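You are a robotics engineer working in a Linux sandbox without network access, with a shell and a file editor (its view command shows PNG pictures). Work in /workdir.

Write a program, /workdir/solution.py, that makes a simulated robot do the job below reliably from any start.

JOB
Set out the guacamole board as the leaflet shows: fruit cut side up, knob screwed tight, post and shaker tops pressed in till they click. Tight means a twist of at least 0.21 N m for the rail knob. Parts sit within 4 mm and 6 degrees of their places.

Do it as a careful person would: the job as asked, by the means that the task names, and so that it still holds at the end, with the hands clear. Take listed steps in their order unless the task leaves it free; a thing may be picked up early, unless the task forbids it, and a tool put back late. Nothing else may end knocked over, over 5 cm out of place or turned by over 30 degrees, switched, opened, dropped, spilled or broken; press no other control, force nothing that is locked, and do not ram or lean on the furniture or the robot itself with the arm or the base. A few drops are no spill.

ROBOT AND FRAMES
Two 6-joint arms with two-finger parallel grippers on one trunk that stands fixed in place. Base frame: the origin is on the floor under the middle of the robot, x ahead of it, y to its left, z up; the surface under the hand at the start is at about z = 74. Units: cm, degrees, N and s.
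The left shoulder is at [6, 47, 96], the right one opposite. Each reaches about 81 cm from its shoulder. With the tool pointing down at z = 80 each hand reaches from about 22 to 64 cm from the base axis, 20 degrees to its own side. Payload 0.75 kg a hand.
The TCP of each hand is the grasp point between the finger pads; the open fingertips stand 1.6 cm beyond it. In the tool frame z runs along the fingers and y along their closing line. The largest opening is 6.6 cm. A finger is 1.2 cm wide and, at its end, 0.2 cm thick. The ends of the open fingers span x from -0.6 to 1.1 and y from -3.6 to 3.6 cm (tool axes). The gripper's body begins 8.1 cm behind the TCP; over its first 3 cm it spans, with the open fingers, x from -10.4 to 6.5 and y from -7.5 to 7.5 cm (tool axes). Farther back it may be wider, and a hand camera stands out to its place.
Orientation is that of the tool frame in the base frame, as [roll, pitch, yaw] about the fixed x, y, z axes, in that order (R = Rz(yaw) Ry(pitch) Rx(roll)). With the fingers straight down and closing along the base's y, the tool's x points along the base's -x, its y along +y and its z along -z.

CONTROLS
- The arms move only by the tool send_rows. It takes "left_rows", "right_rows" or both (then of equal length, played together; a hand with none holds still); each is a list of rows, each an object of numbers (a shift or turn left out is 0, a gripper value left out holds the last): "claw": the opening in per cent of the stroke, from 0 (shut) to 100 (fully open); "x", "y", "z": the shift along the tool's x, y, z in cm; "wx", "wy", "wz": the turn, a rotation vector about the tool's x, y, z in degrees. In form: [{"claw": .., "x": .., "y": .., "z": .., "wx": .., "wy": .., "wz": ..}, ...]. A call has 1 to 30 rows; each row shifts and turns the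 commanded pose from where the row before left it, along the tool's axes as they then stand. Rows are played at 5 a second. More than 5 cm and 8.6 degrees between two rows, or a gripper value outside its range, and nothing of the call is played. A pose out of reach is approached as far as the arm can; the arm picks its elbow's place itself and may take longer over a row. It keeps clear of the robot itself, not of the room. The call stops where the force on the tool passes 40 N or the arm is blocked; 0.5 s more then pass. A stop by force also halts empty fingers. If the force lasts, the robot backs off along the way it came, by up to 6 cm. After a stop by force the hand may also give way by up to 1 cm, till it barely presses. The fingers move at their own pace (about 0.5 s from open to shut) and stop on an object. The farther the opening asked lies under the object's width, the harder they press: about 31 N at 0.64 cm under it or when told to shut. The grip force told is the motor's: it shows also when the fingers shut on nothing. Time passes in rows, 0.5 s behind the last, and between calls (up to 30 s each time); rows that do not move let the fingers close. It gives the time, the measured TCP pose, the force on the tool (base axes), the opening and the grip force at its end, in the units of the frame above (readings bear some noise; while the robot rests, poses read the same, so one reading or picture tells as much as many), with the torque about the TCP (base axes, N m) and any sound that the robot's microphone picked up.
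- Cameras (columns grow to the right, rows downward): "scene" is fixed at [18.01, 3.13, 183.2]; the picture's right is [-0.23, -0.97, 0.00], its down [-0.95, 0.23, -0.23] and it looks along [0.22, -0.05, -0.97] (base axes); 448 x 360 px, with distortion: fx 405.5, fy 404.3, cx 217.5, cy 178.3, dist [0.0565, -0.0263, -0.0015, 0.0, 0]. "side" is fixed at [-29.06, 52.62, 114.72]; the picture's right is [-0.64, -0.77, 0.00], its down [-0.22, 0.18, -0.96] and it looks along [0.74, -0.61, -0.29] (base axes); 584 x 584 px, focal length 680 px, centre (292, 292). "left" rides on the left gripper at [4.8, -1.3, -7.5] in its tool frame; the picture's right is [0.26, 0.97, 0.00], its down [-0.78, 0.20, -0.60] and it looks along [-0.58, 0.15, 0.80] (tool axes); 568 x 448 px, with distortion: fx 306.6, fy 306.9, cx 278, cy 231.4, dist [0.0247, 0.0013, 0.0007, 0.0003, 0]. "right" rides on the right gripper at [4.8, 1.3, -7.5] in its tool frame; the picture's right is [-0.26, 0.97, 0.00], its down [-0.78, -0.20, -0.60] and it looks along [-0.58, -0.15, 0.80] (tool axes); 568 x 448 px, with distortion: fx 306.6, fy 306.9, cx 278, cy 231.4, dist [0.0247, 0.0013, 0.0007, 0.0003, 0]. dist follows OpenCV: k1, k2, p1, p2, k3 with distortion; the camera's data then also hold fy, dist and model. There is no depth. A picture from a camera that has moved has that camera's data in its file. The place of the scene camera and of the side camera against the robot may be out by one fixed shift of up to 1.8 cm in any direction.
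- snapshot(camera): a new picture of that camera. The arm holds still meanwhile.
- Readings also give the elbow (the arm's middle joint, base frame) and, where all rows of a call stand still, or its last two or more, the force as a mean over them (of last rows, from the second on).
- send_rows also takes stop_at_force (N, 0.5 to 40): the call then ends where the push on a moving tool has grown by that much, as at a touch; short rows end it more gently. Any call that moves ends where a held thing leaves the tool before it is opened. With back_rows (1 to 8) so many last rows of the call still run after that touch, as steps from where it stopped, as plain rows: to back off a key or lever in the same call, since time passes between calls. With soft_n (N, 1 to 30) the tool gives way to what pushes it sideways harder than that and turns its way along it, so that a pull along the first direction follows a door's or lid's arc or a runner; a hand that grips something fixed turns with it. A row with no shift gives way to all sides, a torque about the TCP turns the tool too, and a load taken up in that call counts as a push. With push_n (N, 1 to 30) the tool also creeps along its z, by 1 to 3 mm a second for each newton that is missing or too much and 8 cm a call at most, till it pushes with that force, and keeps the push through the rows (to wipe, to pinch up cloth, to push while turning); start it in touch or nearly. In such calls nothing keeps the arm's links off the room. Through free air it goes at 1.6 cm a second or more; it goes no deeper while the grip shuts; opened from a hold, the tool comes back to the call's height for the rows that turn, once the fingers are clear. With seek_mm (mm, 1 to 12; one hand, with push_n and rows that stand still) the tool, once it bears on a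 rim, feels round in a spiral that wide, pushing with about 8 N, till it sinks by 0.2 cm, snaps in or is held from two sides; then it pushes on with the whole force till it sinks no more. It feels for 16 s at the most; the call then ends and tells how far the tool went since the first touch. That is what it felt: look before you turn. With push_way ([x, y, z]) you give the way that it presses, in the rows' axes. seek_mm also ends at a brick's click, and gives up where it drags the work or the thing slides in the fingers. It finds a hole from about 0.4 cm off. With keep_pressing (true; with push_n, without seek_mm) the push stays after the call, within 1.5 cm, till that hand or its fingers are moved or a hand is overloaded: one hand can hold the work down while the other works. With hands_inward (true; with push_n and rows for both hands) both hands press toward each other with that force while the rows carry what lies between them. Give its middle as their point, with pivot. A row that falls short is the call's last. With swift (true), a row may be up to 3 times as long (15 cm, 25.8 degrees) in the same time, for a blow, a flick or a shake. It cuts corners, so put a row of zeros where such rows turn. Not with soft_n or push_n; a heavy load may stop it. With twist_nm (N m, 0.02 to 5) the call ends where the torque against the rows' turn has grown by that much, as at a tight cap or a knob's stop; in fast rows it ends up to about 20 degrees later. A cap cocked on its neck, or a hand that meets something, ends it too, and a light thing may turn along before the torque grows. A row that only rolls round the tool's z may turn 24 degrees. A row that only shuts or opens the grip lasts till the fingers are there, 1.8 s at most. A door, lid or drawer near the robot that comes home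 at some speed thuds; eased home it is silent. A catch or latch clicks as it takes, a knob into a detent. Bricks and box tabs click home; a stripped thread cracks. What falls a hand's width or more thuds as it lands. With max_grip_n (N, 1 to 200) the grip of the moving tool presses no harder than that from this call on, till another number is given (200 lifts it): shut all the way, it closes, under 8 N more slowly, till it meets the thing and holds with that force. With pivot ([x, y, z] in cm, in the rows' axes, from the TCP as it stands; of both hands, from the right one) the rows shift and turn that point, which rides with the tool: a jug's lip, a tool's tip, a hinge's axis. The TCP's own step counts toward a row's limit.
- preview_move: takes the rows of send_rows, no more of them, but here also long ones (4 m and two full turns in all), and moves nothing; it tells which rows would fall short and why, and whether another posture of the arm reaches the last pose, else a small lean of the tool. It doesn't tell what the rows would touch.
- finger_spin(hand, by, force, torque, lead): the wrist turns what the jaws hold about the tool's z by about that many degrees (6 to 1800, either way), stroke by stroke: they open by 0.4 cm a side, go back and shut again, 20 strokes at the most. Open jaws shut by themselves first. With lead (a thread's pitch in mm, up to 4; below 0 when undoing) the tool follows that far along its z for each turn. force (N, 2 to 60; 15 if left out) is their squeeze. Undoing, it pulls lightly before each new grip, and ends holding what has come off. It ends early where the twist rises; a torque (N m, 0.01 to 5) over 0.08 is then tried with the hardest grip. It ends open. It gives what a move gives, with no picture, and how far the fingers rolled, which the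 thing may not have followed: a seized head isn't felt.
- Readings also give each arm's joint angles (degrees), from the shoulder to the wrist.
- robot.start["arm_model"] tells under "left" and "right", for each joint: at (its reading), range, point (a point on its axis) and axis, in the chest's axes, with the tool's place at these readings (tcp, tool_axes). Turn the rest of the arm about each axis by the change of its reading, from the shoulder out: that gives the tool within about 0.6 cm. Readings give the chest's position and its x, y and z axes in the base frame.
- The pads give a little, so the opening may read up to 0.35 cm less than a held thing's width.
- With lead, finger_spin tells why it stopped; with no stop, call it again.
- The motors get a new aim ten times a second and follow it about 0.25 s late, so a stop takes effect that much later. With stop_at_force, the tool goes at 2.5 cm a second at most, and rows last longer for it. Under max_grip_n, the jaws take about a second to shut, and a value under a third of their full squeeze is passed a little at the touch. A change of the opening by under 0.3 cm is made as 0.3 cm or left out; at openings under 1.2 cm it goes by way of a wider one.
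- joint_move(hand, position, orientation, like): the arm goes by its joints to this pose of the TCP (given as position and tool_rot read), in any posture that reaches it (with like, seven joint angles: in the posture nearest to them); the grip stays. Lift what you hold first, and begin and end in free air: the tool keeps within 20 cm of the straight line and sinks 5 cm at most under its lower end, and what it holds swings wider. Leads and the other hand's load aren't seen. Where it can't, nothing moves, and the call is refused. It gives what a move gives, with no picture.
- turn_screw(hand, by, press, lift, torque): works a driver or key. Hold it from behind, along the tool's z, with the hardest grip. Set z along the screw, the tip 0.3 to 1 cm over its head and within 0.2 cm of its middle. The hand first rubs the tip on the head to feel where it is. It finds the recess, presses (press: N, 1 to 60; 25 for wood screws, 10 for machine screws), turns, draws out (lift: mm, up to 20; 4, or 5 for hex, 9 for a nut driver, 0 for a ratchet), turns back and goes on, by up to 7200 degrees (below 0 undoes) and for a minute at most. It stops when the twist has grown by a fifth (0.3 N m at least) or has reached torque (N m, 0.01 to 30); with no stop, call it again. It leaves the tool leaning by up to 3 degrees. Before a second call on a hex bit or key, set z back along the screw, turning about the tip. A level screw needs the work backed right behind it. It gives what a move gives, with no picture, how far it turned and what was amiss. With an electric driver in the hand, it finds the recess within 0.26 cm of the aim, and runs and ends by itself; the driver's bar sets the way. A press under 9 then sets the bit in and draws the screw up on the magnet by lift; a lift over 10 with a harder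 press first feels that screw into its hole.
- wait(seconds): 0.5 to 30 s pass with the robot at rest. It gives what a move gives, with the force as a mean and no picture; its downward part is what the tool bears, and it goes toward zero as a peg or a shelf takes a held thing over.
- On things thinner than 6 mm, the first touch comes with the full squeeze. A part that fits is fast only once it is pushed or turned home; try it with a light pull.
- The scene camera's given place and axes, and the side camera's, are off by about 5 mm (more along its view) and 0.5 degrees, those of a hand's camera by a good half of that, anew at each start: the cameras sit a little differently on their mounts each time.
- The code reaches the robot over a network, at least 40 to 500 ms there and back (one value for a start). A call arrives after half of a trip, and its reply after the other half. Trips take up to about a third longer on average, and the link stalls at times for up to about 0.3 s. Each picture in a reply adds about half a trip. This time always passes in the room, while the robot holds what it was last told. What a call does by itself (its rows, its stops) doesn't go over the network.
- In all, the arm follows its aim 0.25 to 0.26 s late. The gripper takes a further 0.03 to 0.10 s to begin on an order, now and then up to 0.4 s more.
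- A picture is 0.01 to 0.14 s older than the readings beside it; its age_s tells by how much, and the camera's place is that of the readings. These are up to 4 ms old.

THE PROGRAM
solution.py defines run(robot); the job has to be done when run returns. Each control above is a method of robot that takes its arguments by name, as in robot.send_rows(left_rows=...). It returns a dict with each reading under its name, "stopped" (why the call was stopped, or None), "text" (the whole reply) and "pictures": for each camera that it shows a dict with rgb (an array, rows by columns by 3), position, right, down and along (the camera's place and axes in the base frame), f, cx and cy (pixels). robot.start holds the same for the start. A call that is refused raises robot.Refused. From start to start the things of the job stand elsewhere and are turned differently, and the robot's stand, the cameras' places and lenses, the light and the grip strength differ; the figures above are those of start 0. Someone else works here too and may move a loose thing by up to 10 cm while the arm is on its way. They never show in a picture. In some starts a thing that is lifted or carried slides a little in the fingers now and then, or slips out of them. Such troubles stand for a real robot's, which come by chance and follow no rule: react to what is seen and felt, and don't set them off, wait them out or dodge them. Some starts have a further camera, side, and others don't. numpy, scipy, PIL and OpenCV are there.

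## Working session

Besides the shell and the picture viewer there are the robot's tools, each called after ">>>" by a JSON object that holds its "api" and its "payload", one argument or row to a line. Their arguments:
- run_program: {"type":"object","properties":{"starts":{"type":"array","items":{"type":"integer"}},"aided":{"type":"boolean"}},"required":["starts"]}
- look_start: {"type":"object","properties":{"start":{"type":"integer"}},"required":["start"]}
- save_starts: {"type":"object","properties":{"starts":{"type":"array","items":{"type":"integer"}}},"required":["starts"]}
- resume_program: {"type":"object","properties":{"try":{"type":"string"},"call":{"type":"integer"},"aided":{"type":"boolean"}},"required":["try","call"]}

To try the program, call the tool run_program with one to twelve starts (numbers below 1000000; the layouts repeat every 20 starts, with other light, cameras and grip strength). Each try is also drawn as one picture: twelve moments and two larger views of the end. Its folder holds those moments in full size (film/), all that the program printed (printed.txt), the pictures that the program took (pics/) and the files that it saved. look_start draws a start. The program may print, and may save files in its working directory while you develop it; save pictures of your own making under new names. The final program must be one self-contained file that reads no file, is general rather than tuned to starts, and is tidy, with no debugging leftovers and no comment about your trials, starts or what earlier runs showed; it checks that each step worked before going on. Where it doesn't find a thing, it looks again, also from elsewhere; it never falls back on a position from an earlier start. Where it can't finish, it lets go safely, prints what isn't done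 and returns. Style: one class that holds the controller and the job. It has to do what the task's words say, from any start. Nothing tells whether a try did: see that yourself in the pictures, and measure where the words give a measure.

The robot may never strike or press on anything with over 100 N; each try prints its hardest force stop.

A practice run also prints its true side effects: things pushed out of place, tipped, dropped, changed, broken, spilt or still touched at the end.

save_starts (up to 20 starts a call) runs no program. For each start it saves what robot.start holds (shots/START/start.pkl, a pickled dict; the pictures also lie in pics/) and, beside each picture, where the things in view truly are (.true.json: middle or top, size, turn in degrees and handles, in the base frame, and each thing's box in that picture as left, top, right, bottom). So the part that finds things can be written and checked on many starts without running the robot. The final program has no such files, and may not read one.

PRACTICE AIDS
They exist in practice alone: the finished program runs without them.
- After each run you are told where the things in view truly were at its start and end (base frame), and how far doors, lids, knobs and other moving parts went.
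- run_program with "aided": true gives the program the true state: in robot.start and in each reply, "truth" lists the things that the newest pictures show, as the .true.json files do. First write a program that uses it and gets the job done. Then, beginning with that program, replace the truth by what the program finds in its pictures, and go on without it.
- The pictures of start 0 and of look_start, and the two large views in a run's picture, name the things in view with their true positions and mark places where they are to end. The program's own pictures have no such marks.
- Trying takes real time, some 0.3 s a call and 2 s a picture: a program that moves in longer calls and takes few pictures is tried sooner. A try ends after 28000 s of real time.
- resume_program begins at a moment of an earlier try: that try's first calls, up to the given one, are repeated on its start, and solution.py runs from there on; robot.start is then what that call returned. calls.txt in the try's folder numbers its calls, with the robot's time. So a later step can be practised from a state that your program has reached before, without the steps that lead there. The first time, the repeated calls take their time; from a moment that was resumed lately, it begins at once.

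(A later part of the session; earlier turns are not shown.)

```bash
cd /workdir && cat src/e_see.py
```

```text
    # ------------------------------------------------------------ finding the parts

    def known(self, *but):
        return [thing for thing in self.things if thing.pose is not None and thing not in but]

    @staticmethod
    def lose(thing):
        thing.lost_at, thing.pose = thing.pose[:3, 3], None

    def bodies(self, *but):
        """Shape and pose of all that stands on the table."""
        return [(BOARD, self.board())] + [(thing.shape, thing.pose) for thing in self.known(*but)]

    def ground(self, place):
        """The height of the board, tray or table under a place."""
        for shape, pose in self.bodies():
            if shape in (BOARD, TRAY) and (abs(carry(inv(pose), place)[:2]) < shape.corners[:, :2].max(0)).all():
                return TABLE + (THICKNESS if shape is BOARD else TRAY_FLOOR)
        return TABLE

    def unhidden(self, thing, points, eye):
        """Which points of a thing no other thing hides from the eye."""
        shown = np.ones(len(points), bool)
        if len(points):
            beams = points[:, None] + unit(eye - points)[:, None] * np.geomspace(.15, 16, 22)[:, None]
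            for shape, pose in self.bodies(thing):
                local = carry(inv(pose), beams)
                inside = ((local > shape.corners.min(0)) & (local < shape.corners.max(0))).all(2)
                if shape is not TRAY and inside.any():
                    inside[inside] = distance(shape, local[inside]) < 0
                    shown &= ~inside.any(1)
        return shown

    def edges(self, thing, pose, eye):
        points, ways = outline(thing.shape, pose, eye)
        shown = self.unhidden(thing, points, eye)
        return points[shown], ways[shown]

    def measure(self, thing, views, pose, slack, windows=(6, 4, 3, 2, 2)):
        """Fits a thing's model to pictures from a rough pose; its merit tells how well edges and colour agree."""
        found = fit(lambda now, eye: self.edges(thing, now, eye), pose, [(view, view.free) for view in views],
                    slack, middle_of(thing.shape, pose), windows)
        core, likes = carry(found.pose, thing.shape.core), [.5]
        for view in views:
            at = pixels(view, core[self.unhidden(thing, core, view.pose[:3, 3])])
            at = at[sample(view.free, at, cv2.INTER_NEAREST) > 0]
            likes.extend(likeness(sample(view.colour, at), thing.paint))
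        found.like = np.mean(likes)  #DBG
        found.merit = found.quality * min(1, np.mean(likes) / .4) * found.support / (found.support + 4)
        return found

    def candidates(self, thing, views, tiles, poses, count=3):
        """The best matches of a thing, standing in one of the poses, round some places on the table."""
        shape, ranked = thing.shape, []
        shifts = grid(*[span(3, .3) if thing.paint else span(6, .4)] * 2, [0])
        masks = [self.mask_for(view, thing.paint) for view in views]
        likes = [likeness(view.colour, thing.paint) * mask for view, mask in zip(views, masks)]
        fields = [cv2.GaussianBlur(view.field * view.free[..., None], (0, 0), 2 if view.near else .7) for view in views]
        groups = [list(group) for _, group in groupby(poses, lambda pose: round(pose[2, 3], 1))]
        for tile, group in product(tiles, groups):
            tile = np.r_[tile[:2], TABLE if shape in (TRAY, LEAFLET) else self.ground(tile)]
            sights, colour, weight = [], 0, .2
            for view, mask, like, field in zip(views, masks, likes, fields):
                core = carry(group[0], shape.core) + tile
                if rays(view, tile)[2] > 4 and (not view.near or norm(view.pose[:3, 3] - tile) < 50):
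                    share = swept(view, mask, core, shifts).mean(1)
                    if share.any():
                        sights.append((view, field))
                        colour, weight = colour + swept(view, like, core, shifts).mean(1), weight + share
            colour = np.minimum(1, colour / weight / .5) * self.vacant(thing, tile + shifts)
            for pose in group if colour.max() > .45 else ():
                pose, score = shifted(pose, tile), 0
                for view, field in sights:
                    points, ways = outline(shape, pose, view.pose[:3, 3])
                    some = slice(None, None, 1 + len(points) // 70)
                    score = score + sweep(view, field, points[some], ways[some], shifts)
                score = score / (weight + .8) * colour
                ranked.append((score.max(), shifted(pose, shifts[score.argmax()])))
        best = []
        for _, pose in sorted(ranked, key=lambda entry: -entry[0]):
            gaps = np.reshape([difference(pose, other) for other in best], (-1, 6))
            if (norm(gaps / (1, 1, 1, 25, 25, 25), axis=1) > 1).all() and (norm(gaps[:, :3], axis=1) < 9).sum() < 3:
                best.append(pose)
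            if len(best) == count:
                break
        return best

    def vacant(self, thing, places):
        """Which places no other known thing of the same kind or size takes up."""
        free = np.ones(len(places), bool)
        for sighting in thing.bad_sightings[-3:]:
            free &= norm(places[:, :2] - sighting[:2], axis=1) > 1.2
        for other in self.known(thing):
            if other.shape is thing.shape or (thing.paint and other.paint and other.shape is not MORTAR):
                apart = norm(places[:, :2] - middle_of(other.shape, other.pose)[:2], axis=1)
                free &= apart > .5 * (thing.shape.radius + other.shape.radius)
        return free

    def search(self, thing, views, around=None, reach=15):
        """Looks for a thing in pictures, all over the table or around a place. True if it is found."""
        step = 5.4 if thing.paint else 11
        if around is None:
            tiles = grid(span(28, step), span(55, step), [0]) + self.board()[:3, 3]
        else:
            tiles = grid(span(reach, step), span(reach, step), [0]) + around
        found = []
        for fallen in (False, True):
            for pose in self.candidates(thing, views, tiles, stances(thing.shape, fallen), 12 if fallen else 3):
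                close = [view for view in views if not view.near or norm(view.pose[:3, 3] - pose[:3, 3]) < 50]
                tilt = .3 if thing.paint is None else 8 if fallen else 3
                found.append(self.measure(thing, close, pose, [.4, .4, .25, tilt, tilt, 8]))
                found[-1].merit -= .05 * fallen
            found.sort(key=lambda entry: -entry.merit)
            if found and found[0].merit > .5:
                break
        self.last = found  #DBG
        note('search', thing.name, [(round(float(f.merit), 2), round(float(f.like), 2)) for f in found[:3]], found and found[0].pose[:3, 3])  #DBG
        if not found or found[0].merit < .35:
            return False
        thing.pose = levelled(found[0].pose)
        return True

    def feet_scores(self, mortar, view, pose, turns):
        """How well the mortar's feet match a picture, for each of some turns about its axis."""
        field, scores = cv2.GaussianBlur(view.field * view.free[..., None], (0, 0), 1.2), []
        for turn in turns:
            points, ways = self.edges(mortar, pose @ level((0, 0, 0), turn), view.pose[:3, 3])
            low = carry(inv(pose), points)[:, 2] < 1.15
            scores.append((sweep(view, field, points[low], ways[low], np.zeros((1, 3)))[0] - .1) * low.sum())
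        return np.array(scores)

    def turned_right(self, thing, view, pose, before):
        """A newly fitted pose. The mortar's bowl tells nothing of its turn, which is taken from its feet or kept."""
        if thing.shape is not MORTAR:
            return pose
        pose, turns = pose @ level((0, 0, 0), -yaw_of(inv(before) @ pose)), span(15, 1)
        scores = np.convolve(self.feet_scores(thing, view, pose, turns), (.25, .5, .25), 'same') - .03 * abs(turns)
        note('   feet', turns[scores.argmax()], scores.max())  #DBG
        return pose @ level((0, 0, 0), turns[scores.argmax()] * (scores.max() > 1.2))

    def refind(self, thing, views):
        """Measures a thing anew in close pictures, upright unless it clearly leans. True if it is still about there."""
        if not views:
            return False
        shifts, scores = grid(span(1.5, .15), span(1.5, .15), span(.4, .4)), 0
        for view in views:
            points, ways = self.edges(thing, thing.pose, view.pose[:3, 3])
            field = cv2.GaussianBlur(view.field * view.free[..., None], (0, 0), 3)
            scores = scores + sweep(view, field, points, ways, shifts)
        shifts, found = [np.zeros(3), shifts[np.argmax(scores)]], []
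        if thing is self.rail and not self.sits(thing):     # its holes look alike
            shifts += [shifts[1] + along * thing.pose[:3, 1] for along in (-9.4, -6.2, 6.2, 9.4)]
        for shift, (pose, tilt) in product(shifts, ((levelled(thing.pose), .3), (thing.pose, 5))):
            one = self.measure(thing, views, shifted(pose, shift), [.4, .4, .15, tilt, tilt, 4], (12, 9, 6, 4, 3, 2, 2))
            if tilt < 1:
                one.pose = levelled(one.pose)
            one.merit = (one.quality * one.support / (one.support + 4) - .01 * tilt
                         - min(.08, norm((one.pose - thing.pose)[:3, 3] * (.03, .03, .1))))
            found.append(one)
        best = max(found, key=lambda entry: entry.merit)
        note('  refind', thing.name, np.array([f.merit for f in found]), difference(best.pose, thing.pose), 'like', best.like)  #DBG
        if best.merit > .36:
            thing.pose = self.turned_right(thing, views[-1], best.pose, thing.pose)
            trace_things(self, views[-1])  #DBG
        return best.merit > .36

    def hole_shift(self, cup, view):
        """How far a cup's hole lies off its mark (along the board's axes), since the rail has some play."""
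        home = shifted(self.board() @ self.rail.place, (0 if self.post.clicked else .15) * UP)
        found = max((self.measure(self.rail, [view], home @ level((0, 0, 0), yaw), [.1, .1, .1, .5, .5, 2])
                     for yaw in span(4, 2)), key=lambda entry: entry.quality)
        if found.quality > .5:
            self.rail.pose = found.pose
        off = inv(home) @ self.rail.pose
        note('   hole', found.quality, found.support, off[:3, 3], wrap(yaw_of(off), 180), view.anchored); note_truth(self, self.rail); trace_things(self, view)  #DBG
        return np.array([off[0, 3] - np.radians(wrap(yaw_of(off), RAIL.period)) * cup.place[1, 3], off[1, 3], 0])

    def park(self, arm):
        """Takes a hand out of the way; by its joints if that fails or has left the wrist turned over."""
        goal = tool_pose((12, 22 * arm.sign, 98), -50 * arm.sign)
        if norm(difference(goal, self.tool(arm))[:3]) > 5:
            try:
                self.travel(arm, goal, STROKE)
            except InterruptedError:
                self.move(arm, shifted(self.tool(arm), max(96 - self.tool(arm)[2, 3], 1) * UP))
                self.go_by_joints(arm, self.joints_for(arm, goal), self.robot.start)
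            if self.reading[arm.side + '_joint angles'][5] < 0:
                note('FLIPPED')  #DBG
                self.go_by_joints(arm, self.joints_for(arm, goal), self.robot.start)

    def view_at(self, arm, pose):
        """A list with the picture from a pose of the hand; it is empty if the hand can't get there."""
        with suppress(InterruptedError):
            self.travel(arm, pose, STROKE)
            return [self.look(arm)]
        return []

    def look_round(self, thing, place, elevation, away, count):
        """Pictures of a place from about that elevation, from sides where a hand has room and the sight is free."""
        arm = min(self.arms, key=lambda arm: norm(place - SHOULDER[arm.side]))
        tools = np.array([tool_pose((0, 0, 0), yaw, 53 - elevation + extra)
                          for yaw in range(0, 360, 10) for extra in (-8, 0, 8, 16, 24, 32)])
        tools[:, :3, 3] = place - tools[:, :3, :3] @ carry(arm.mount, away * unit(np.array([0, -.15, 1])))
        eyes = (tools @ arm.mount)[:, :3, 3]
        sides, leeway = unit(eyes - place), self.leeway(arm, tools)
        room = -self.intrusion(self.relief(), tools, hand_points(STROKE))[:, -1]
        costs = (np.exp(-leeway.clip(0) / 5) + 4 * abs(np.arcsin(sides[:, 2]) - np.radians(elevation))
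                 + abs(joints_of(arm.side, tools) - joints_of(arm.side, self.tool(arm))).max(1) / 150
                 + NEVER * ((leeway < 1) | (room < 1.3)))
        around = place + np.c_[circle(2, count=6), [.3] * 6]
        for k in np.flatnonzero(costs < NEVER):
            costs[k] -= 3 * self.unhidden(thing, around, eyes[k]).mean()
        views = []
        self.park(self.arms[arm is self.left])
        for _ in range(count + 2):
            best = costs.argmin()
            if len(views) == count or costs[best] > NEVER / 2:
                break
            views += self.view_at(arm, tools[best])
            costs += 3 * np.exp(-(norm(sides - sides[best], axis=1) / .6)**2)
        return views

    def find_feet(self, mortar):
        """Finds how the mortar is turned; its feet only show from low down."""
        turns, scores = np.arange(-60, 60, 2), 0
        for view in self.look_round(mortar, carry(mortar.pose, UP), 20, 21, 2):
            if self.refind(mortar, [view]):
                unturned = mortar.pose @ level((0, 0, 0), -yaw_of(mortar.pose))
                scores = scores + self.feet_scores(mortar, view, unturned, turns)
                mortar.pose = unturned @ level((0, 0, 0), turns[scores.argmax()])
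                note('feet', turns[scores.argmax()], scores[::3].round())  #DBG
                trace_things(self, view)  #DBG
        if np.isscalar(scores):
            self.lose(mortar)

    def scene_view(self):
        """A picture from the fixed camera, with the hands out of its way."""
        for arm in self.arms:
            self.park(arm)
        picture = self.picture('scene')
        view = make_view(picture, 'scene')
        if self.scene_pose is not None:
            view.pose = self.scene_pose
        trace_view(self, view, picture, None)  #DBG
        return view

    def glance(self):
        """Sees from above whether the board or a waiting part has been moved, and finds it anew if so."""
        view = self.scene_view()
        found = self.fit_board(view, self.board()[:3, 3], [self.board()], [.5, .5, .01, .01, .01, 2], (3, 3, 2, 2))
        note('glance board', found.quality, found.change)  #DBG
        board = found.pose if found.quality > .35 else self.find_board(view)
        if board is not None and norm(difference(board, self.board())[[0, 1, 5]] / (.8, .8, 2.5)) > 1:
            self.shift_board(np.r_[board[:2, 3], yaw_of(board), self.errors[3:]])
            self.doubt[:3, :3] += np.diag([.5, .5, 1.])**2
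        changes, self.scene_colours = norm(view.colour - self.scene_colours, axis=2), view.colour
        note('glance', [(t.name, round(float(x), 2)) for t in self.known() if not t.done and t.place is not None and (x := sample(changes, pixels(view, carry(t.pose, t.shape.points))).mean()) > .06])  #DBG
        for thing in self.steps:
            if thing.pose is not None and not thing.done:
                if sample(changes, pixels(view, carry(thing.pose, thing.shape.points))).mean() > .13:
                    self.inspect(thing)
                    if thing.pose is None:
                        self.hunt(thing)

    def tour(self, arm, viewpoints, shift=(0, 0, 0), turn=0):
        """One hand's pictures from some of its viewpoints, shifted and turned."""
        self.park(self.arms[arm is self.left])
        views = []
        for *place, yaw, lean in viewpoints:
            place = carry(self.board(), np.add(place, shift) * (1, arm.sign, 1))
            poses = [tool_pose(place, (yaw + turn) * arm.sign, lean + extra) for extra in range(0, 40, 5)]
            for pose in [pose for pose in poses if self.leeway(arm, pose) > 5][:1]:
                views += self.view_at(arm, pose)
        return views

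    def overview(self, shift=(0, 0, 0), turn=0):
        """Pictures of the whole table from both hands."""
        views = self.tour(self.right, VIEWPOINTS, shift, turn) + self.tour(self.left, VIEWPOINTS, shift, turn)
        for view in views:
            if view.anchored:
                view.pose = self.board() @ inv(view.board) @ view.pose
            else:
                view.pose = self.modelled(view.arm, view.read, self.errors) @ view.arm.mount
        return views

    def hunt(self, thing):
        """Looks again for a thing, from ever more sides: round its last place, then all over. True if it is found."""
        if thing.lost_at is not None:
            place = np.r_[thing.lost_at[:2], self.ground(thing.lost_at) + 2]
            if self.search(thing, self.look_round(thing, place, 55, 30, 3) + [self.scene_view()], place, 16):
                return True
        for shift, turn in (((5, 0, -2), 25), ((2, 6, 0), -25)):
            if self.search(thing, self.overview(shift, turn) + [self.scene_view()]):
                return True
            thing.bad_sightings.clear()
        return False

    def survey(self):
        """Finds the board, gauges both arms against it, and finds the parts."""
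        first = {camera: make_view(picture, camera) for camera, picture in self.robot.start['pictures'].items()}
        for arm in self.arms:
            self.rest(arm)
            self.park(arm)
            if not self.find_mount(arm, first.pop(arm.side)):
                self.find_mount(arm, make_view(self.picture(arm.side), arm.side))
        scene = self.scene_view()
        board = next((pose for pose in map(self.find_board, (scene, *first.values())) if pose is not None), None)
        if board is None:
            raise InterruptedError('no camera shows the board')
        self.errors[:3] = *board[:2, 3], yaw_of(board)
        views = self.overview() + [scene]
        self.scene_pose = scene.pose = self.board() @ inv(board) @ scene.pose
        for thing in self.things:
            self.search(thing, views)
        scene.entry.update(pose=scene.pose, board=self.board()); trace_things(self, scene)  #DBG
        self.scene_colours, self.rail_home = scene.colour, self.rail.pose
```

```bash
cd /workdir && cat src/d_ctl.py
```

```text
# ---------------------------------------------------------------- the controller and the job

STIFFNESS = np.array([4.1, 4.1, 4.2, 1.5, 2., .6])     # N m for each degree that a joint is held back
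SAG = np.array([0, .165, .15, .1, .1, 0])              # degrees for each N m of weight
STICK = np.array([.27, .15, .2, .12, .15, .3])         # degrees that a joint trails by friction,
STICK_BY_LOAD = np.array([0, .09, .08, 0, 0, 0])       # and as much more for each N m of weight
LOWEST_ANGLES, HIGHEST_ANGLES = (-120, -130, 20, -150, 10, -168), (120, -10, 150, 150, 115, 168)
# Some points of the hand that must stay ahead of the robot's body or above it.
KNUCKLES, BODY_FRONT, BODY_TOP = np.array([(5, 0, -16.8), (0, 8, -10), (0, -8, -10), (-8, 0, -10)]), 16.3, 95.
# Expected errors of an arm's readings: joint zeros, joint give, shift of the base, twist of the hand.
ARM_SLACK = np.r_[1., 1., 1.5, 3.5, 3., 3., [.08] * 4, [.5] * 3, [.05] * 3, [.25] * 3]
FIRST_DOUBT = np.diag(np.r_[2., 2., 1., ARM_SLACK, ARM_SLACK]**2)
# Where each hand looks from at first: its place in the board's frame (y to its own side), yaw and lean.
VIEWPOINTS = ((-18, 10, 16, -25, 0), (-10, 18, 14, -65, 10), (-24, 27, 18, 0, 0), (-20, 39, 18, -10, 0),
              (-6, 38, 18, -25, 5), (-4, 27, 17, 10, 15), (-4, 16, 16, 15, 20))
CELL, MAP_CORNER = .2, np.array([0., -70.])
MARGINS, MARGIN_COSTS = (.2, .6, 1., 1.8), np.array([30., 3., 1., .4])
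LEG_COST, NEVER = 5., 1e3
SNUG, TIGHT = .13, .3                                   # N m against the knob's turn
PATIENCE = 2400                                         # seconds after which nothing new is begun


class Job:
    """Holds what is known of the arms and the parts, and works through the leaflet's steps."""

    def __init__(self, robot):
        self.robot = robot
        self.reading, self.stopped = robot.start, None
        self.things = [Record(name=name, shape=shape, paint=paint, pose=None, lost_at=None, place=None, done=False,
                              clicked=False, bad_grips=[], bad_sightings=[]) for name, shape, paint in THINGS]
        self.steps = []
        for name, base, at, entries in STEPS:
            thing = next(thing for thing in self.things if thing.name == name and thing.place is None)
            thing.place, thing.entries = level(at), entries
            thing.base = next((other for other in self.steps if other.name == base), None)
            self.steps.append(thing)
        self.post, self.rail, self.knob = self.steps[:3]
        self.catch = self.post                              # the part whose catch would be heard just now
        self.scene_pose = self.scene_colours = self.rail_home = None
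        self.errors = np.zeros(3 + 2 * len(ARM_SLACK))      # the board's x, y and yaw, then both arms' errors
        self.doubt = FIRST_DOUBT.copy()
        self.left, self.right = self.arms = [
            Record(side=side, sign=sign, share=slice(3 + k * len(ARM_SLACK), 3 + (k + 1) * len(ARM_SLACK)),
                   told_mount=inv(self.read_pose(side)) @ make_view(robot.start['pictures'][side], side).told,
                   mount=CAMERA_MOUNT[side], command=None, heading=np.zeros(6), trail=np.zeros((2, 6)),
                   held=None, grip=None, pinch=0., origin=None, picked_at=None,
                   trim=np.zeros(6), trim_at=np.zeros(3), read=self.read_pose(side))
            for k, (side, sign) in enumerate((('left', 1), ('right', -1)))]

    # ------------------------------------------------------------ where the hands truly are

    def read_pose(self, side):
        turn = Rotation.from_euler('xyz', self.reading[side + '_tool_rot'], degrees=True).as_matrix()
        return pose_of(self.reading[side + '_position'], turn)

    def width(self, arm):
        return self.reading[arm.side + '_width']

    def board(self, errors=None):
        x, y, yaw = (self.errors if errors is None else errors)[:3]
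        return level((x, y, TABLE + THICKNESS), yaw)

    @staticmethod
    def weight(arm, joints):
        return weight_torques(arm.side, joints, arm.held.shape.mass if arm.held else 0.)

    def modelled(self, arm, read, errors):
        """The tool's true pose that a reading stands for, given the arms' errors."""
        own, joints = errors[arm.share], joints_of(arm.side, read)
        joints = joints + own[:6] + np.r_[0, own[6:10], 0] * self.weight(arm, joints)
        return shifted(chain(arm.side, joints)[0], own[10:13]) @ twist(own[13:])

    @staticmethod
    def trim(arm, pose):
        """What the last picture showed beyond the model; it fades with the distance from there."""
        return twist(arm.trim * np.exp(-(norm(pose[:3, 3] - arm.trim_at) / 8)**2), pose[:3, 3])

    def tool(self, arm):
        pose = self.modelled(arm, arm.read, self.errors)
        return self.trim(arm, pose) @ pose

    def joints_for(self, arm, pose):
        """The joint readings at which the tool truly has this pose."""
        own = self.errors[arm.share]
        joints = joints_of(arm.side, shifted(inv(self.trim(arm, pose)) @ pose @ inv(twist(own[13:])), -own[10:13]))
        joints = joints - own[:6]
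        return joints - np.r_[0, own[6:10], 0] * self.weight(arm, joints)

    def leeway(self, arm, poses):
        """Degrees left to the nearest joint limit or stretched joint; below zero a pose is ruled out."""
        joints = joints_of(arm.side, poses) - self.errors[arm.share][:6]
        x, _, z = np.moveaxis(poses[..., :3, :3] @ KNUCKLES.T + poses[..., :3, 3:], -2, 0)
        return np.minimum(np.minimum(joints - LOWEST_ANGLES, HIGHEST_ANGLES - joints).min(-1),
                          4 * np.maximum(x - BODY_FRONT, z - BODY_TOP).min(-1))

    def shift_board(self, errors):
        """Takes new errors, and moves what stands on the board along with it."""
        for thing in self.known():
            if self.ground(thing.pose[:3, 3]) == TABLE + THICKNESS:
                thing.pose = self.board(errors) @ inv(self.board()) @ thing.pose
        self.errors = errors

    def learn_errors(self, arm, tool, firmness):
        """A Kalman update of the board's place and the arms' errors from a tool pose seen against the board."""
        seen, errors = inv(self.board()) @ tool, self.errors
        noise = 4 * inv(firmness + 1e-4 * np.eye(6)) + np.diag([.04] * 3 + [.1] * 3)**2

        def miss(guess):
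            return difference(self.board(guess) @ seen, self.modelled(arm, arm.read, guess))

        for _ in range(2):
            now, slopes = miss(errors), np.zeros((6, len(errors)))
            for k in np.r_[:3, arm.share]:
                slopes[:, k] = (now - miss(errors + .01 * np.eye(len(errors))[k])) / .01
            gain = self.doubt @ slopes.T @ inv(slopes @ self.doubt @ slopes.T + noise)
            errors = self.errors + gain @ (now + slopes @ (errors - self.errors))
        self.shift_board(errors)
        self.doubt = self.doubt - gain @ slopes @ self.doubt
        arm.trim = np.diag([.04] * 3 + [.1] * 3)**2 @ inv(noise) @ miss(errors)
        arm.trim_at = tool[:3, 3]

    # ------------------------------------------------------------ moving

    def ask(self, control, **arguments):
        """Calls one of the robot's controls, and heeds a catch that is heard to take or to let go."""
        try:
            reply = getattr(self.robot, control)(**arguments)
        except self.robot.Refused as refusal:
            raise InterruptedError(f'the robot refused a call: {refusal}') from refusal
        for sound in re.findall('snap|pop', str(reply.get('heard'))):
            self.catch.clicked = sound == 'snap'
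        return reply

    def call(self, control, **arguments):
        self.reading = self.ask(control, **arguments)
        for arm in self.arms:
            arm.read = self.read_pose(arm.side)
            if arm.held:
                arm.held.pose = self.tool(arm) @ arm.grip
        return self.reading

    def check_hold(self, arm):
        if arm.held and self.width(arm) < min(.5 * arm.pinch, 1):
            thing, arm.held = arm.held, None
            self.lose(thing)
            raise InterruptedError(f'the {thing.name} slipped out of the fingers')

    def lead(self, arm, joints, heading):
        """How far each joint's command must lie from its aim, against weight and, when heading on, friction."""
        weight = self.weight(arm, joints)
        learnt = arm.trail[0] * (1 - heading) / 2 + arm.trail[1] * (1 + heading) / 2
        return heading * (STICK + STICK_BY_LOAD * abs(weight)) - SAG * weight + learnt

    def go_by_joints(self, arm, joints, posture):
        """Sets a known command for these joint readings, in the posture nearest to that of some reply."""
        arm.heading = np.zeros(6)
        command = chain(arm.side, joints + self.lead(arm, joints, arm.heading))[0]
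        self.call('joint_move', hand=arm.side, position=command[:3, 3].tolist(),
                  orientation=Rotation.from_matrix(command[:3, :3]).as_euler('xyz', degrees=True).tolist(),
                  like=list(posture[arm.side + '_joint angles']))
        arm.command = command

    def rest(self, arm):
        """Lets the arm stay where it is without pushing."""
        self.go_by_joints(arm, joints_of(arm.side, arm.read), self.reading)

    def send(self, arm, commands, widths=None, **options):
        """Plays commanded poses (and openings) as rows. False if the robot stopped them."""
        rows = []
        for k, command in enumerate(commands):
            change = difference(command, arm.command)
            count = int(max(norm(change[:3]) / 4.9, norm(change[3:]) / 8.4)) + 1
            for _ in range(count):
                step = inv(arm.command) @ twist(change / count, arm.command[:3, 3]) @ arm.command
                values = np.round(np.r_[step[:3, 3], rotvec(step)], 2)
                rows.append(dict(zip(('x', 'y', 'z', 'wx', 'wy', 'wz'), values.tolist())))
                if widths is not None:
                    rows[-1]['claw'] = float(np.clip(100 * widths[min(k, len(widths) - 1)] / STROKE, 0, 100))
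                arm.command = arm.command @ pose_of(values[:3], values[3:])
        for first in range(0, len(rows), 30):
            reply = self.call('send_rows', **{arm.side + '_rows': rows[first:first + 30]}, **options)
            self.stopped = reply['stopped'] or 'out of reach' in reply['text']
            if self.stopped:
                note('STOPPED', self.reading['stopped'])  #DBG
                self.rest(arm)
            self.check_hold(arm)
            if self.stopped:
                return False
        return True

    def follow(self, arm, path, width=None, **options):
        """Takes the tool through true poses, one a row, with each joint led through its friction."""
        start = joints_of(arm.side, arm.read)
        aims = np.array([start] + [self.joints_for(arm, pose) for pose in path])
        beyond = joints_of(arm.side, arm.command) - start - self.lead(arm, start, arm.heading)
        commands, turned_at, farthest = [], start, start
        for aim in aims[1:]:
            turning = (abs(aim - farthest) > .05) & ((aim - farthest) * arm.heading <= 0)
            turned_at = np.where(turning, farthest, turned_at)
            arm.heading = np.where(turning, np.sign(aim - farthest), arm.heading)
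            farthest = np.where((aim - farthest) * arm.heading > 0, aim, farthest)
            beyond = np.where(turning, 0, np.clip(beyond, -.5, .5))
            lead = self.lead(arm, aim, arm.heading) + beyond * np.exp(-abs(aim - start).max() / 10)
            commands.append(chain(arm.side, aim + lead)[0])
        if not self.send(arm, commands, None if width is None else [width], **options):
            return False
        miss = aims[-1] - joints_of(arm.side, arm.read)
        trace_move(arm, aims[-1], aims[-1] - turned_at, lead + miss, self.weight(arm, aims[-1]), miss, aims[-1] - aims[-2])  #DBG
        if abs(miss).max() < 1.5:
            for joint in np.flatnonzero(abs(aims[-1] - turned_at) > 1):
                arm.trail[int(arm.heading[joint] > 0), joint] += .25 * np.clip(miss[joint], -.4, .4)
        return True

    @staticmethod
    def line(start, *goals, pace=3.5):
        """Poses along straight lines through the goals, about pace cm apart and closer at both ends."""
        stops = [start, *goals]
        changes = [difference(goal, pose) for pose, goal in zip(stops, goals)]
        marks = np.cumsum([0] + [max(norm(c[:3]) / pace, norm(c[3:]) / min(7.5, 4 * pace), 1e-6) for c in changes])
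        count = int(np.ceil(marks[-1] + min(1.4, marks[-1])))
        speeds = np.minimum(1, np.minimum((np.arange(count) + 1) / 2, (np.arange(count)[::-1] + .8) / 2.5))
        path = []
        for mark in np.cumsum(speeds) / speeds.sum() * marks[-1]:
            leg = min(np.searchsorted(marks, mark) - 1, len(changes) - 1)
            share = (mark - marks[leg]) / (marks[leg + 1] - marks[leg])
            path.append(twist(share * changes[leg], stops[leg][:3, 3]) @ stops[leg])
        return path

    def move(self, arm, *goals, pace=3.5, **options):
        return self.follow(arm, self.line(self.tool(arm), *goals, pace=pace), **options)

    def steer(self, arm, point, shift):
        """The tool pose that has a point of the tool shifted while the wrist's joints stay as they are."""
        joints, place = joints_of(arm.side, arm.read), carry(self.tool(arm), point)
        _, axes, places = chain(arm.side, joints)
        joints[:3] += np.linalg.solve(np.radians(np.cross(axes[:3], place - places[:3])).T, shift)
        pose = self.modelled(arm, chain(arm.side, joints)[0], self.errors)
        return self.trim(arm, pose) @ pose

    def settle(self, arm, point, target, within):
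        """Nudges waist and elbow till the shoulder alone would lower a point of the tool onto the target."""
        extra = np.zeros(6)
        for _ in range(6):
            joints = joints_of(arm.side, arm.read)
            _, axes, places = chain(arm.side, joints)
            place = carry(self.tool(arm), point)
            slopes = np.radians(np.cross(axes[:3], place - places[:3]))
            step = np.linalg.solve(slopes.T, target - place)
            miss = step * norm(np.cross(slopes, unit(slopes[1])), axis=1)
            note('   settle', miss[::2], place[2] - target[2])  #DBG
            if norm(miss) < within:
                return
            step = np.r_[step.clip(-2, 2) * (abs(miss) > .6 * within), 0, 0, 0]
            aim, arm.heading = joints + step, np.zeros(6)
            extra *= extra * step > 0
            nudged, eased = aim + self.lead(arm, aim, np.sign(step)) + extra, aim + self.lead(arm, aim, arm.heading)
            self.send(arm, [chain(arm.side, command)[0] for command in ((nudged + eased) / 2, nudged, nudged, eased)])
            extra += .6 * (aim - joints_of(arm.side, arm.read))

    def lower(self, arm, point, height):
        """Lowers a point of the tool to a height by the shoulder alone, since the other joints then stay put."""
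        joints, place = joints_of(arm.side, arm.read), carry(self.tool(arm), point)
        turn = np.degrees(max(place[2] - height, 0) / norm((place - SHOULDER[arm.side])[:2]))
        arm.heading = np.eye(6)[1]
        first = joints + self.lead(arm, joints, arm.heading)
        self.send(arm, [chain(arm.side, first + angle * arm.heading)[0]
                        for angle in np.linspace(0, turn, 3 + int(turn / .6))])

    def press(self, arm, force):
        """Presses straight down for a moment, each joint's command lying as far ahead as its share asks."""
        joints = joints_of(arm.side, arm.read)
        push = joint_torques(arm.side, joints, -force * UP) / STIFFNESS
        joints = joints + self.lead(arm, joints, np.zeros(6))
        if self.send(arm, [chain(arm.side, joints + share * push)[0] for share in (.2, .4, .6, .8, .9, 1, 1)]):
            note('   pressed', force, self.reading[arm.side + '_contact_force'], joints_of(arm.side, arm.read) - joints + self.lead(arm, joints, np.zeros(6)))  #DBG
            self.rest(arm)

    # ------------------------------------------------------------ looking

    def find_mount(self, arm, view):
        """Finds where the hand's camera sits, from the open fingers' edges in its picture."""
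        points, ways = finger_edges(self.width(arm))
        view.pose = CAMERA_MOUNT[arm.side]
        shifts = grid(span(.7, .06), span(.7, .06), span(1.2, .12)) @ view.pose[:3, :3].T
        best = shifts[sweep(view, cv2.GaussianBlur(view.field, (0, 0), 1.5), points, ways, shifts).argmax()]
        found = fit(lambda pose, _: (carry(pose, points), ways), pose_of(best), [(view, view.free)],
                    [.3] * 3 + [.2] * 3, view.pose[:3, 3])
        note('mount', arm.side, found.quality, found.pose[:3, 3])  #DBG
        if found.quality > .7:
            arm.mount = inv(found.pose) @ view.pose
        return found.quality > .7

    def mask_for(self, view, paint=None):
        """The pixels that show no known part, or none of about that paint."""
        mask = view.free.copy()
        for thing in self.known():
            if thing.shape not in (TRAY, LEAFLET) and likeness(np.array(thing.paint or (9, 9, 9)), paint) > .2:
                blot(mask, view, carry(thing.pose, thing.shape.corners), 3 if view.near else 1)
        return mask

    def fit_board(self, view, centre, starts, slack, windows):
        """Fits the board to a picture, by those of its lines that are neither hidden nor seen edge-on."""
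        def edges_of(pose, eye):
            points, ways = outline(BOARD, pose, eye)
            at = pixels(view, points)
            shown = sample(mask, at, cv2.INTER_NEAREST) == sample(view.free, at, cv2.INTER_NEAREST)
            shown &= unit(eye - points)[:, 2] > .2
            return points[shown], ways[shown]

        mask = self.mask_for(view)
        return max((fit(edges_of, start, [(view, view.free)], slack, centre, windows) for start in starts),
                   key=lambda found: found.support)

    def board_guesses(self, view, poses, shifts, blur):
        """The few best matches of the board among some poses, each tried at many shifts."""
        field = cv2.GaussianBlur(view.field * self.mask_for(view)[..., None], (0, 0), blur)
        ranked = []
        for pose in poses:
            points, ways = outline(BOARD, pose, view.pose[:3, 3])
            scores = sweep(view, field, points[::3], ways[::3], shifts)
            ranked.append((scores.max(), shifted(pose, shifts[scores.argmax()])))
        return [pose for _, pose in sorted(ranked, key=lambda entry: -entry[0])[:4]]

    def find_board(self, view):
        """Finds the board anywhere on the table in a picture from a fixed camera."""
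        poses = [level((50, 0, TABLE + THICKNESS), yaw) for yaw in span(40, 2)]
        guesses = self.board_guesses(view, poses, grid(span(20, .4), span(30, .4), [0]), 1)
        found = self.fit_board(view, guesses[0][:3, 3], guesses, [1, 1, 1.5, .3, .3, 2], (3, 3, 2, 2))
        note('board', found.quality, found.seen, found.pose[:3, 3], yaw_of(found.pose))  #DBG
        return found.pose if found.quality > .35 else None

    def find_grip(self, arm, view):
        """Measures how the held thing lies in the fingers."""
        def edges_of(grip, eye):
            points, ways = self.edges(thing, tool @ grip, carry(tool, eye))
            return carry(inv(tool), points), ways @ tool[:3, :3]

        def fitted(grip):
            found = fit(edges_of, grip, [(view, view.free)], [.2, .06, .2, 2, 6, 2], centre, (12, 9, 6, 4, 3, 2, 2))
            moved = found.pose @ inv(arm.grip)
            found.merit = found.quality - norm(np.r_[(carry(moved, centre) - centre) * (.06, .2, .06),
                                                     rotvec(moved) * (.006, .002, .006)])
            return found

        thing, tool, centre, view.pose = arm.held, self.tool(arm), FINGERTIP - .5 * UP, arm.mount
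        best = fitted(arm.grip)
        for x, z, turn in sorted(grid(span(.5, .5), span(.5, .5), span(24, 12)), key=lambda g: norm(g / (1, 1, 20)))[1:]:
            if best.merit < .68:
                best = max(best, fitted(twist(np.r_[x, 0, z, 0, turn, 0], centre) @ arm.grip), key=lambda f: f.merit)
        note('   grip', best.quality, best.seen, difference(best.pose, arm.grip))  #DBG
        grip = fitted(best.pose).pose if best.merit > .33 else arm.grip
        view.pose = tool @ arm.mount
        thing.pose = self.turned_right(thing, view, tool @ grip, tool @ arm.grip)
        arm.grip = inv(tool) @ thing.pose

    def hand_view(self, arm, picture):
        """A hand camera's picture with its true pose, checked against the board wherever that shows."""
        view = make_view(picture, arm.side)
        arm.read, arm.trim = view.told @ inv(arm.told_mount), np.zeros(6)
        view.pose = arm.mount
        for finger in finger_cuts(self.width(arm)):
            for cut in range(len(finger) - 1):
                blot(view.free, view, finger[cut:cut + 2].reshape(-1, 3), 4)
        tool = self.tool(arm)
        if arm.held:
            self.find_grip(arm, view)
        view.pose, view.anchored, centre = tool @ arm.mount, False, tool[:3, 3]
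        unsure = np.diag(self.doubt)[arm.share][3:6].sum() > 2
        slack = [1.] * 3 + [3.] * 3 if unsure else [.15] * 3 + [.4] * 3
        found = self.fit_board(view, centre, [self.board()], slack, (8, 5, 3, 2, 2))
        if found.seen > .2 and (unsure or found.quality < .55):
            turns = grid(*[span(6, 3) if unsure else span(1.5, 1.5)] * 3)
            poses = [twist(np.r_[0, 0, 0, turn], centre) @ self.board() for turn in turns]
            shifts = grid(span(3.5, .25), span(3.5, .25), [0]) if unsure else grid(*[span(1.5, .15)] * 2, span(.4, .4))
            other = self.fit_board(view, centre, self.board_guesses(view, poses, shifts, 2.5), [1.] * 3 + [3.] * 3,
                                   (12, 9, 7, 5, 4, 3, 2, 2))
            if other.quality > .55 and other.support > 1.1 * found.support:
                found = other
        shown = self.board() @ inv(found.pose) @ tool
        news = difference(shown, tool)
        credible = unsure or (abs(news[2]) < 1 and norm(news[3:5]) < 2.5) or found.support > 300
        if credible and found.quality > .55 and found.support > (100 if unsure else 40 if found.quality < .75 else 15):
            view.anchored = True
            note('   innov', news)  #DBG
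            if norm(news[:2]) > .45:                        # the board may have slid
                self.doubt[:3, :3] += np.diag([.3, .3, .5])**2
            self.learn_errors(arm, shown, found.firmness)
            view.pose = self.tool(arm) @ arm.mount
            if arm.held:
                arm.held.pose = self.tool(arm) @ arm.grip
        view.arm, view.read, view.board = arm, arm.read, self.board()
        note('  view', arm.side, view.anchored, 'q', found.quality, 'seen', found.seen, 'sup', found.support, unsure)  #DBG
        trace_view(self, view, picture, arm)  #DBG
        return view

    def picture(self, camera):
        return self.ask('snapshot', camera=camera)['pictures'][camera]

    def look(self, arm):
        return self.hand_view(arm, self.picture(arm.side))
```

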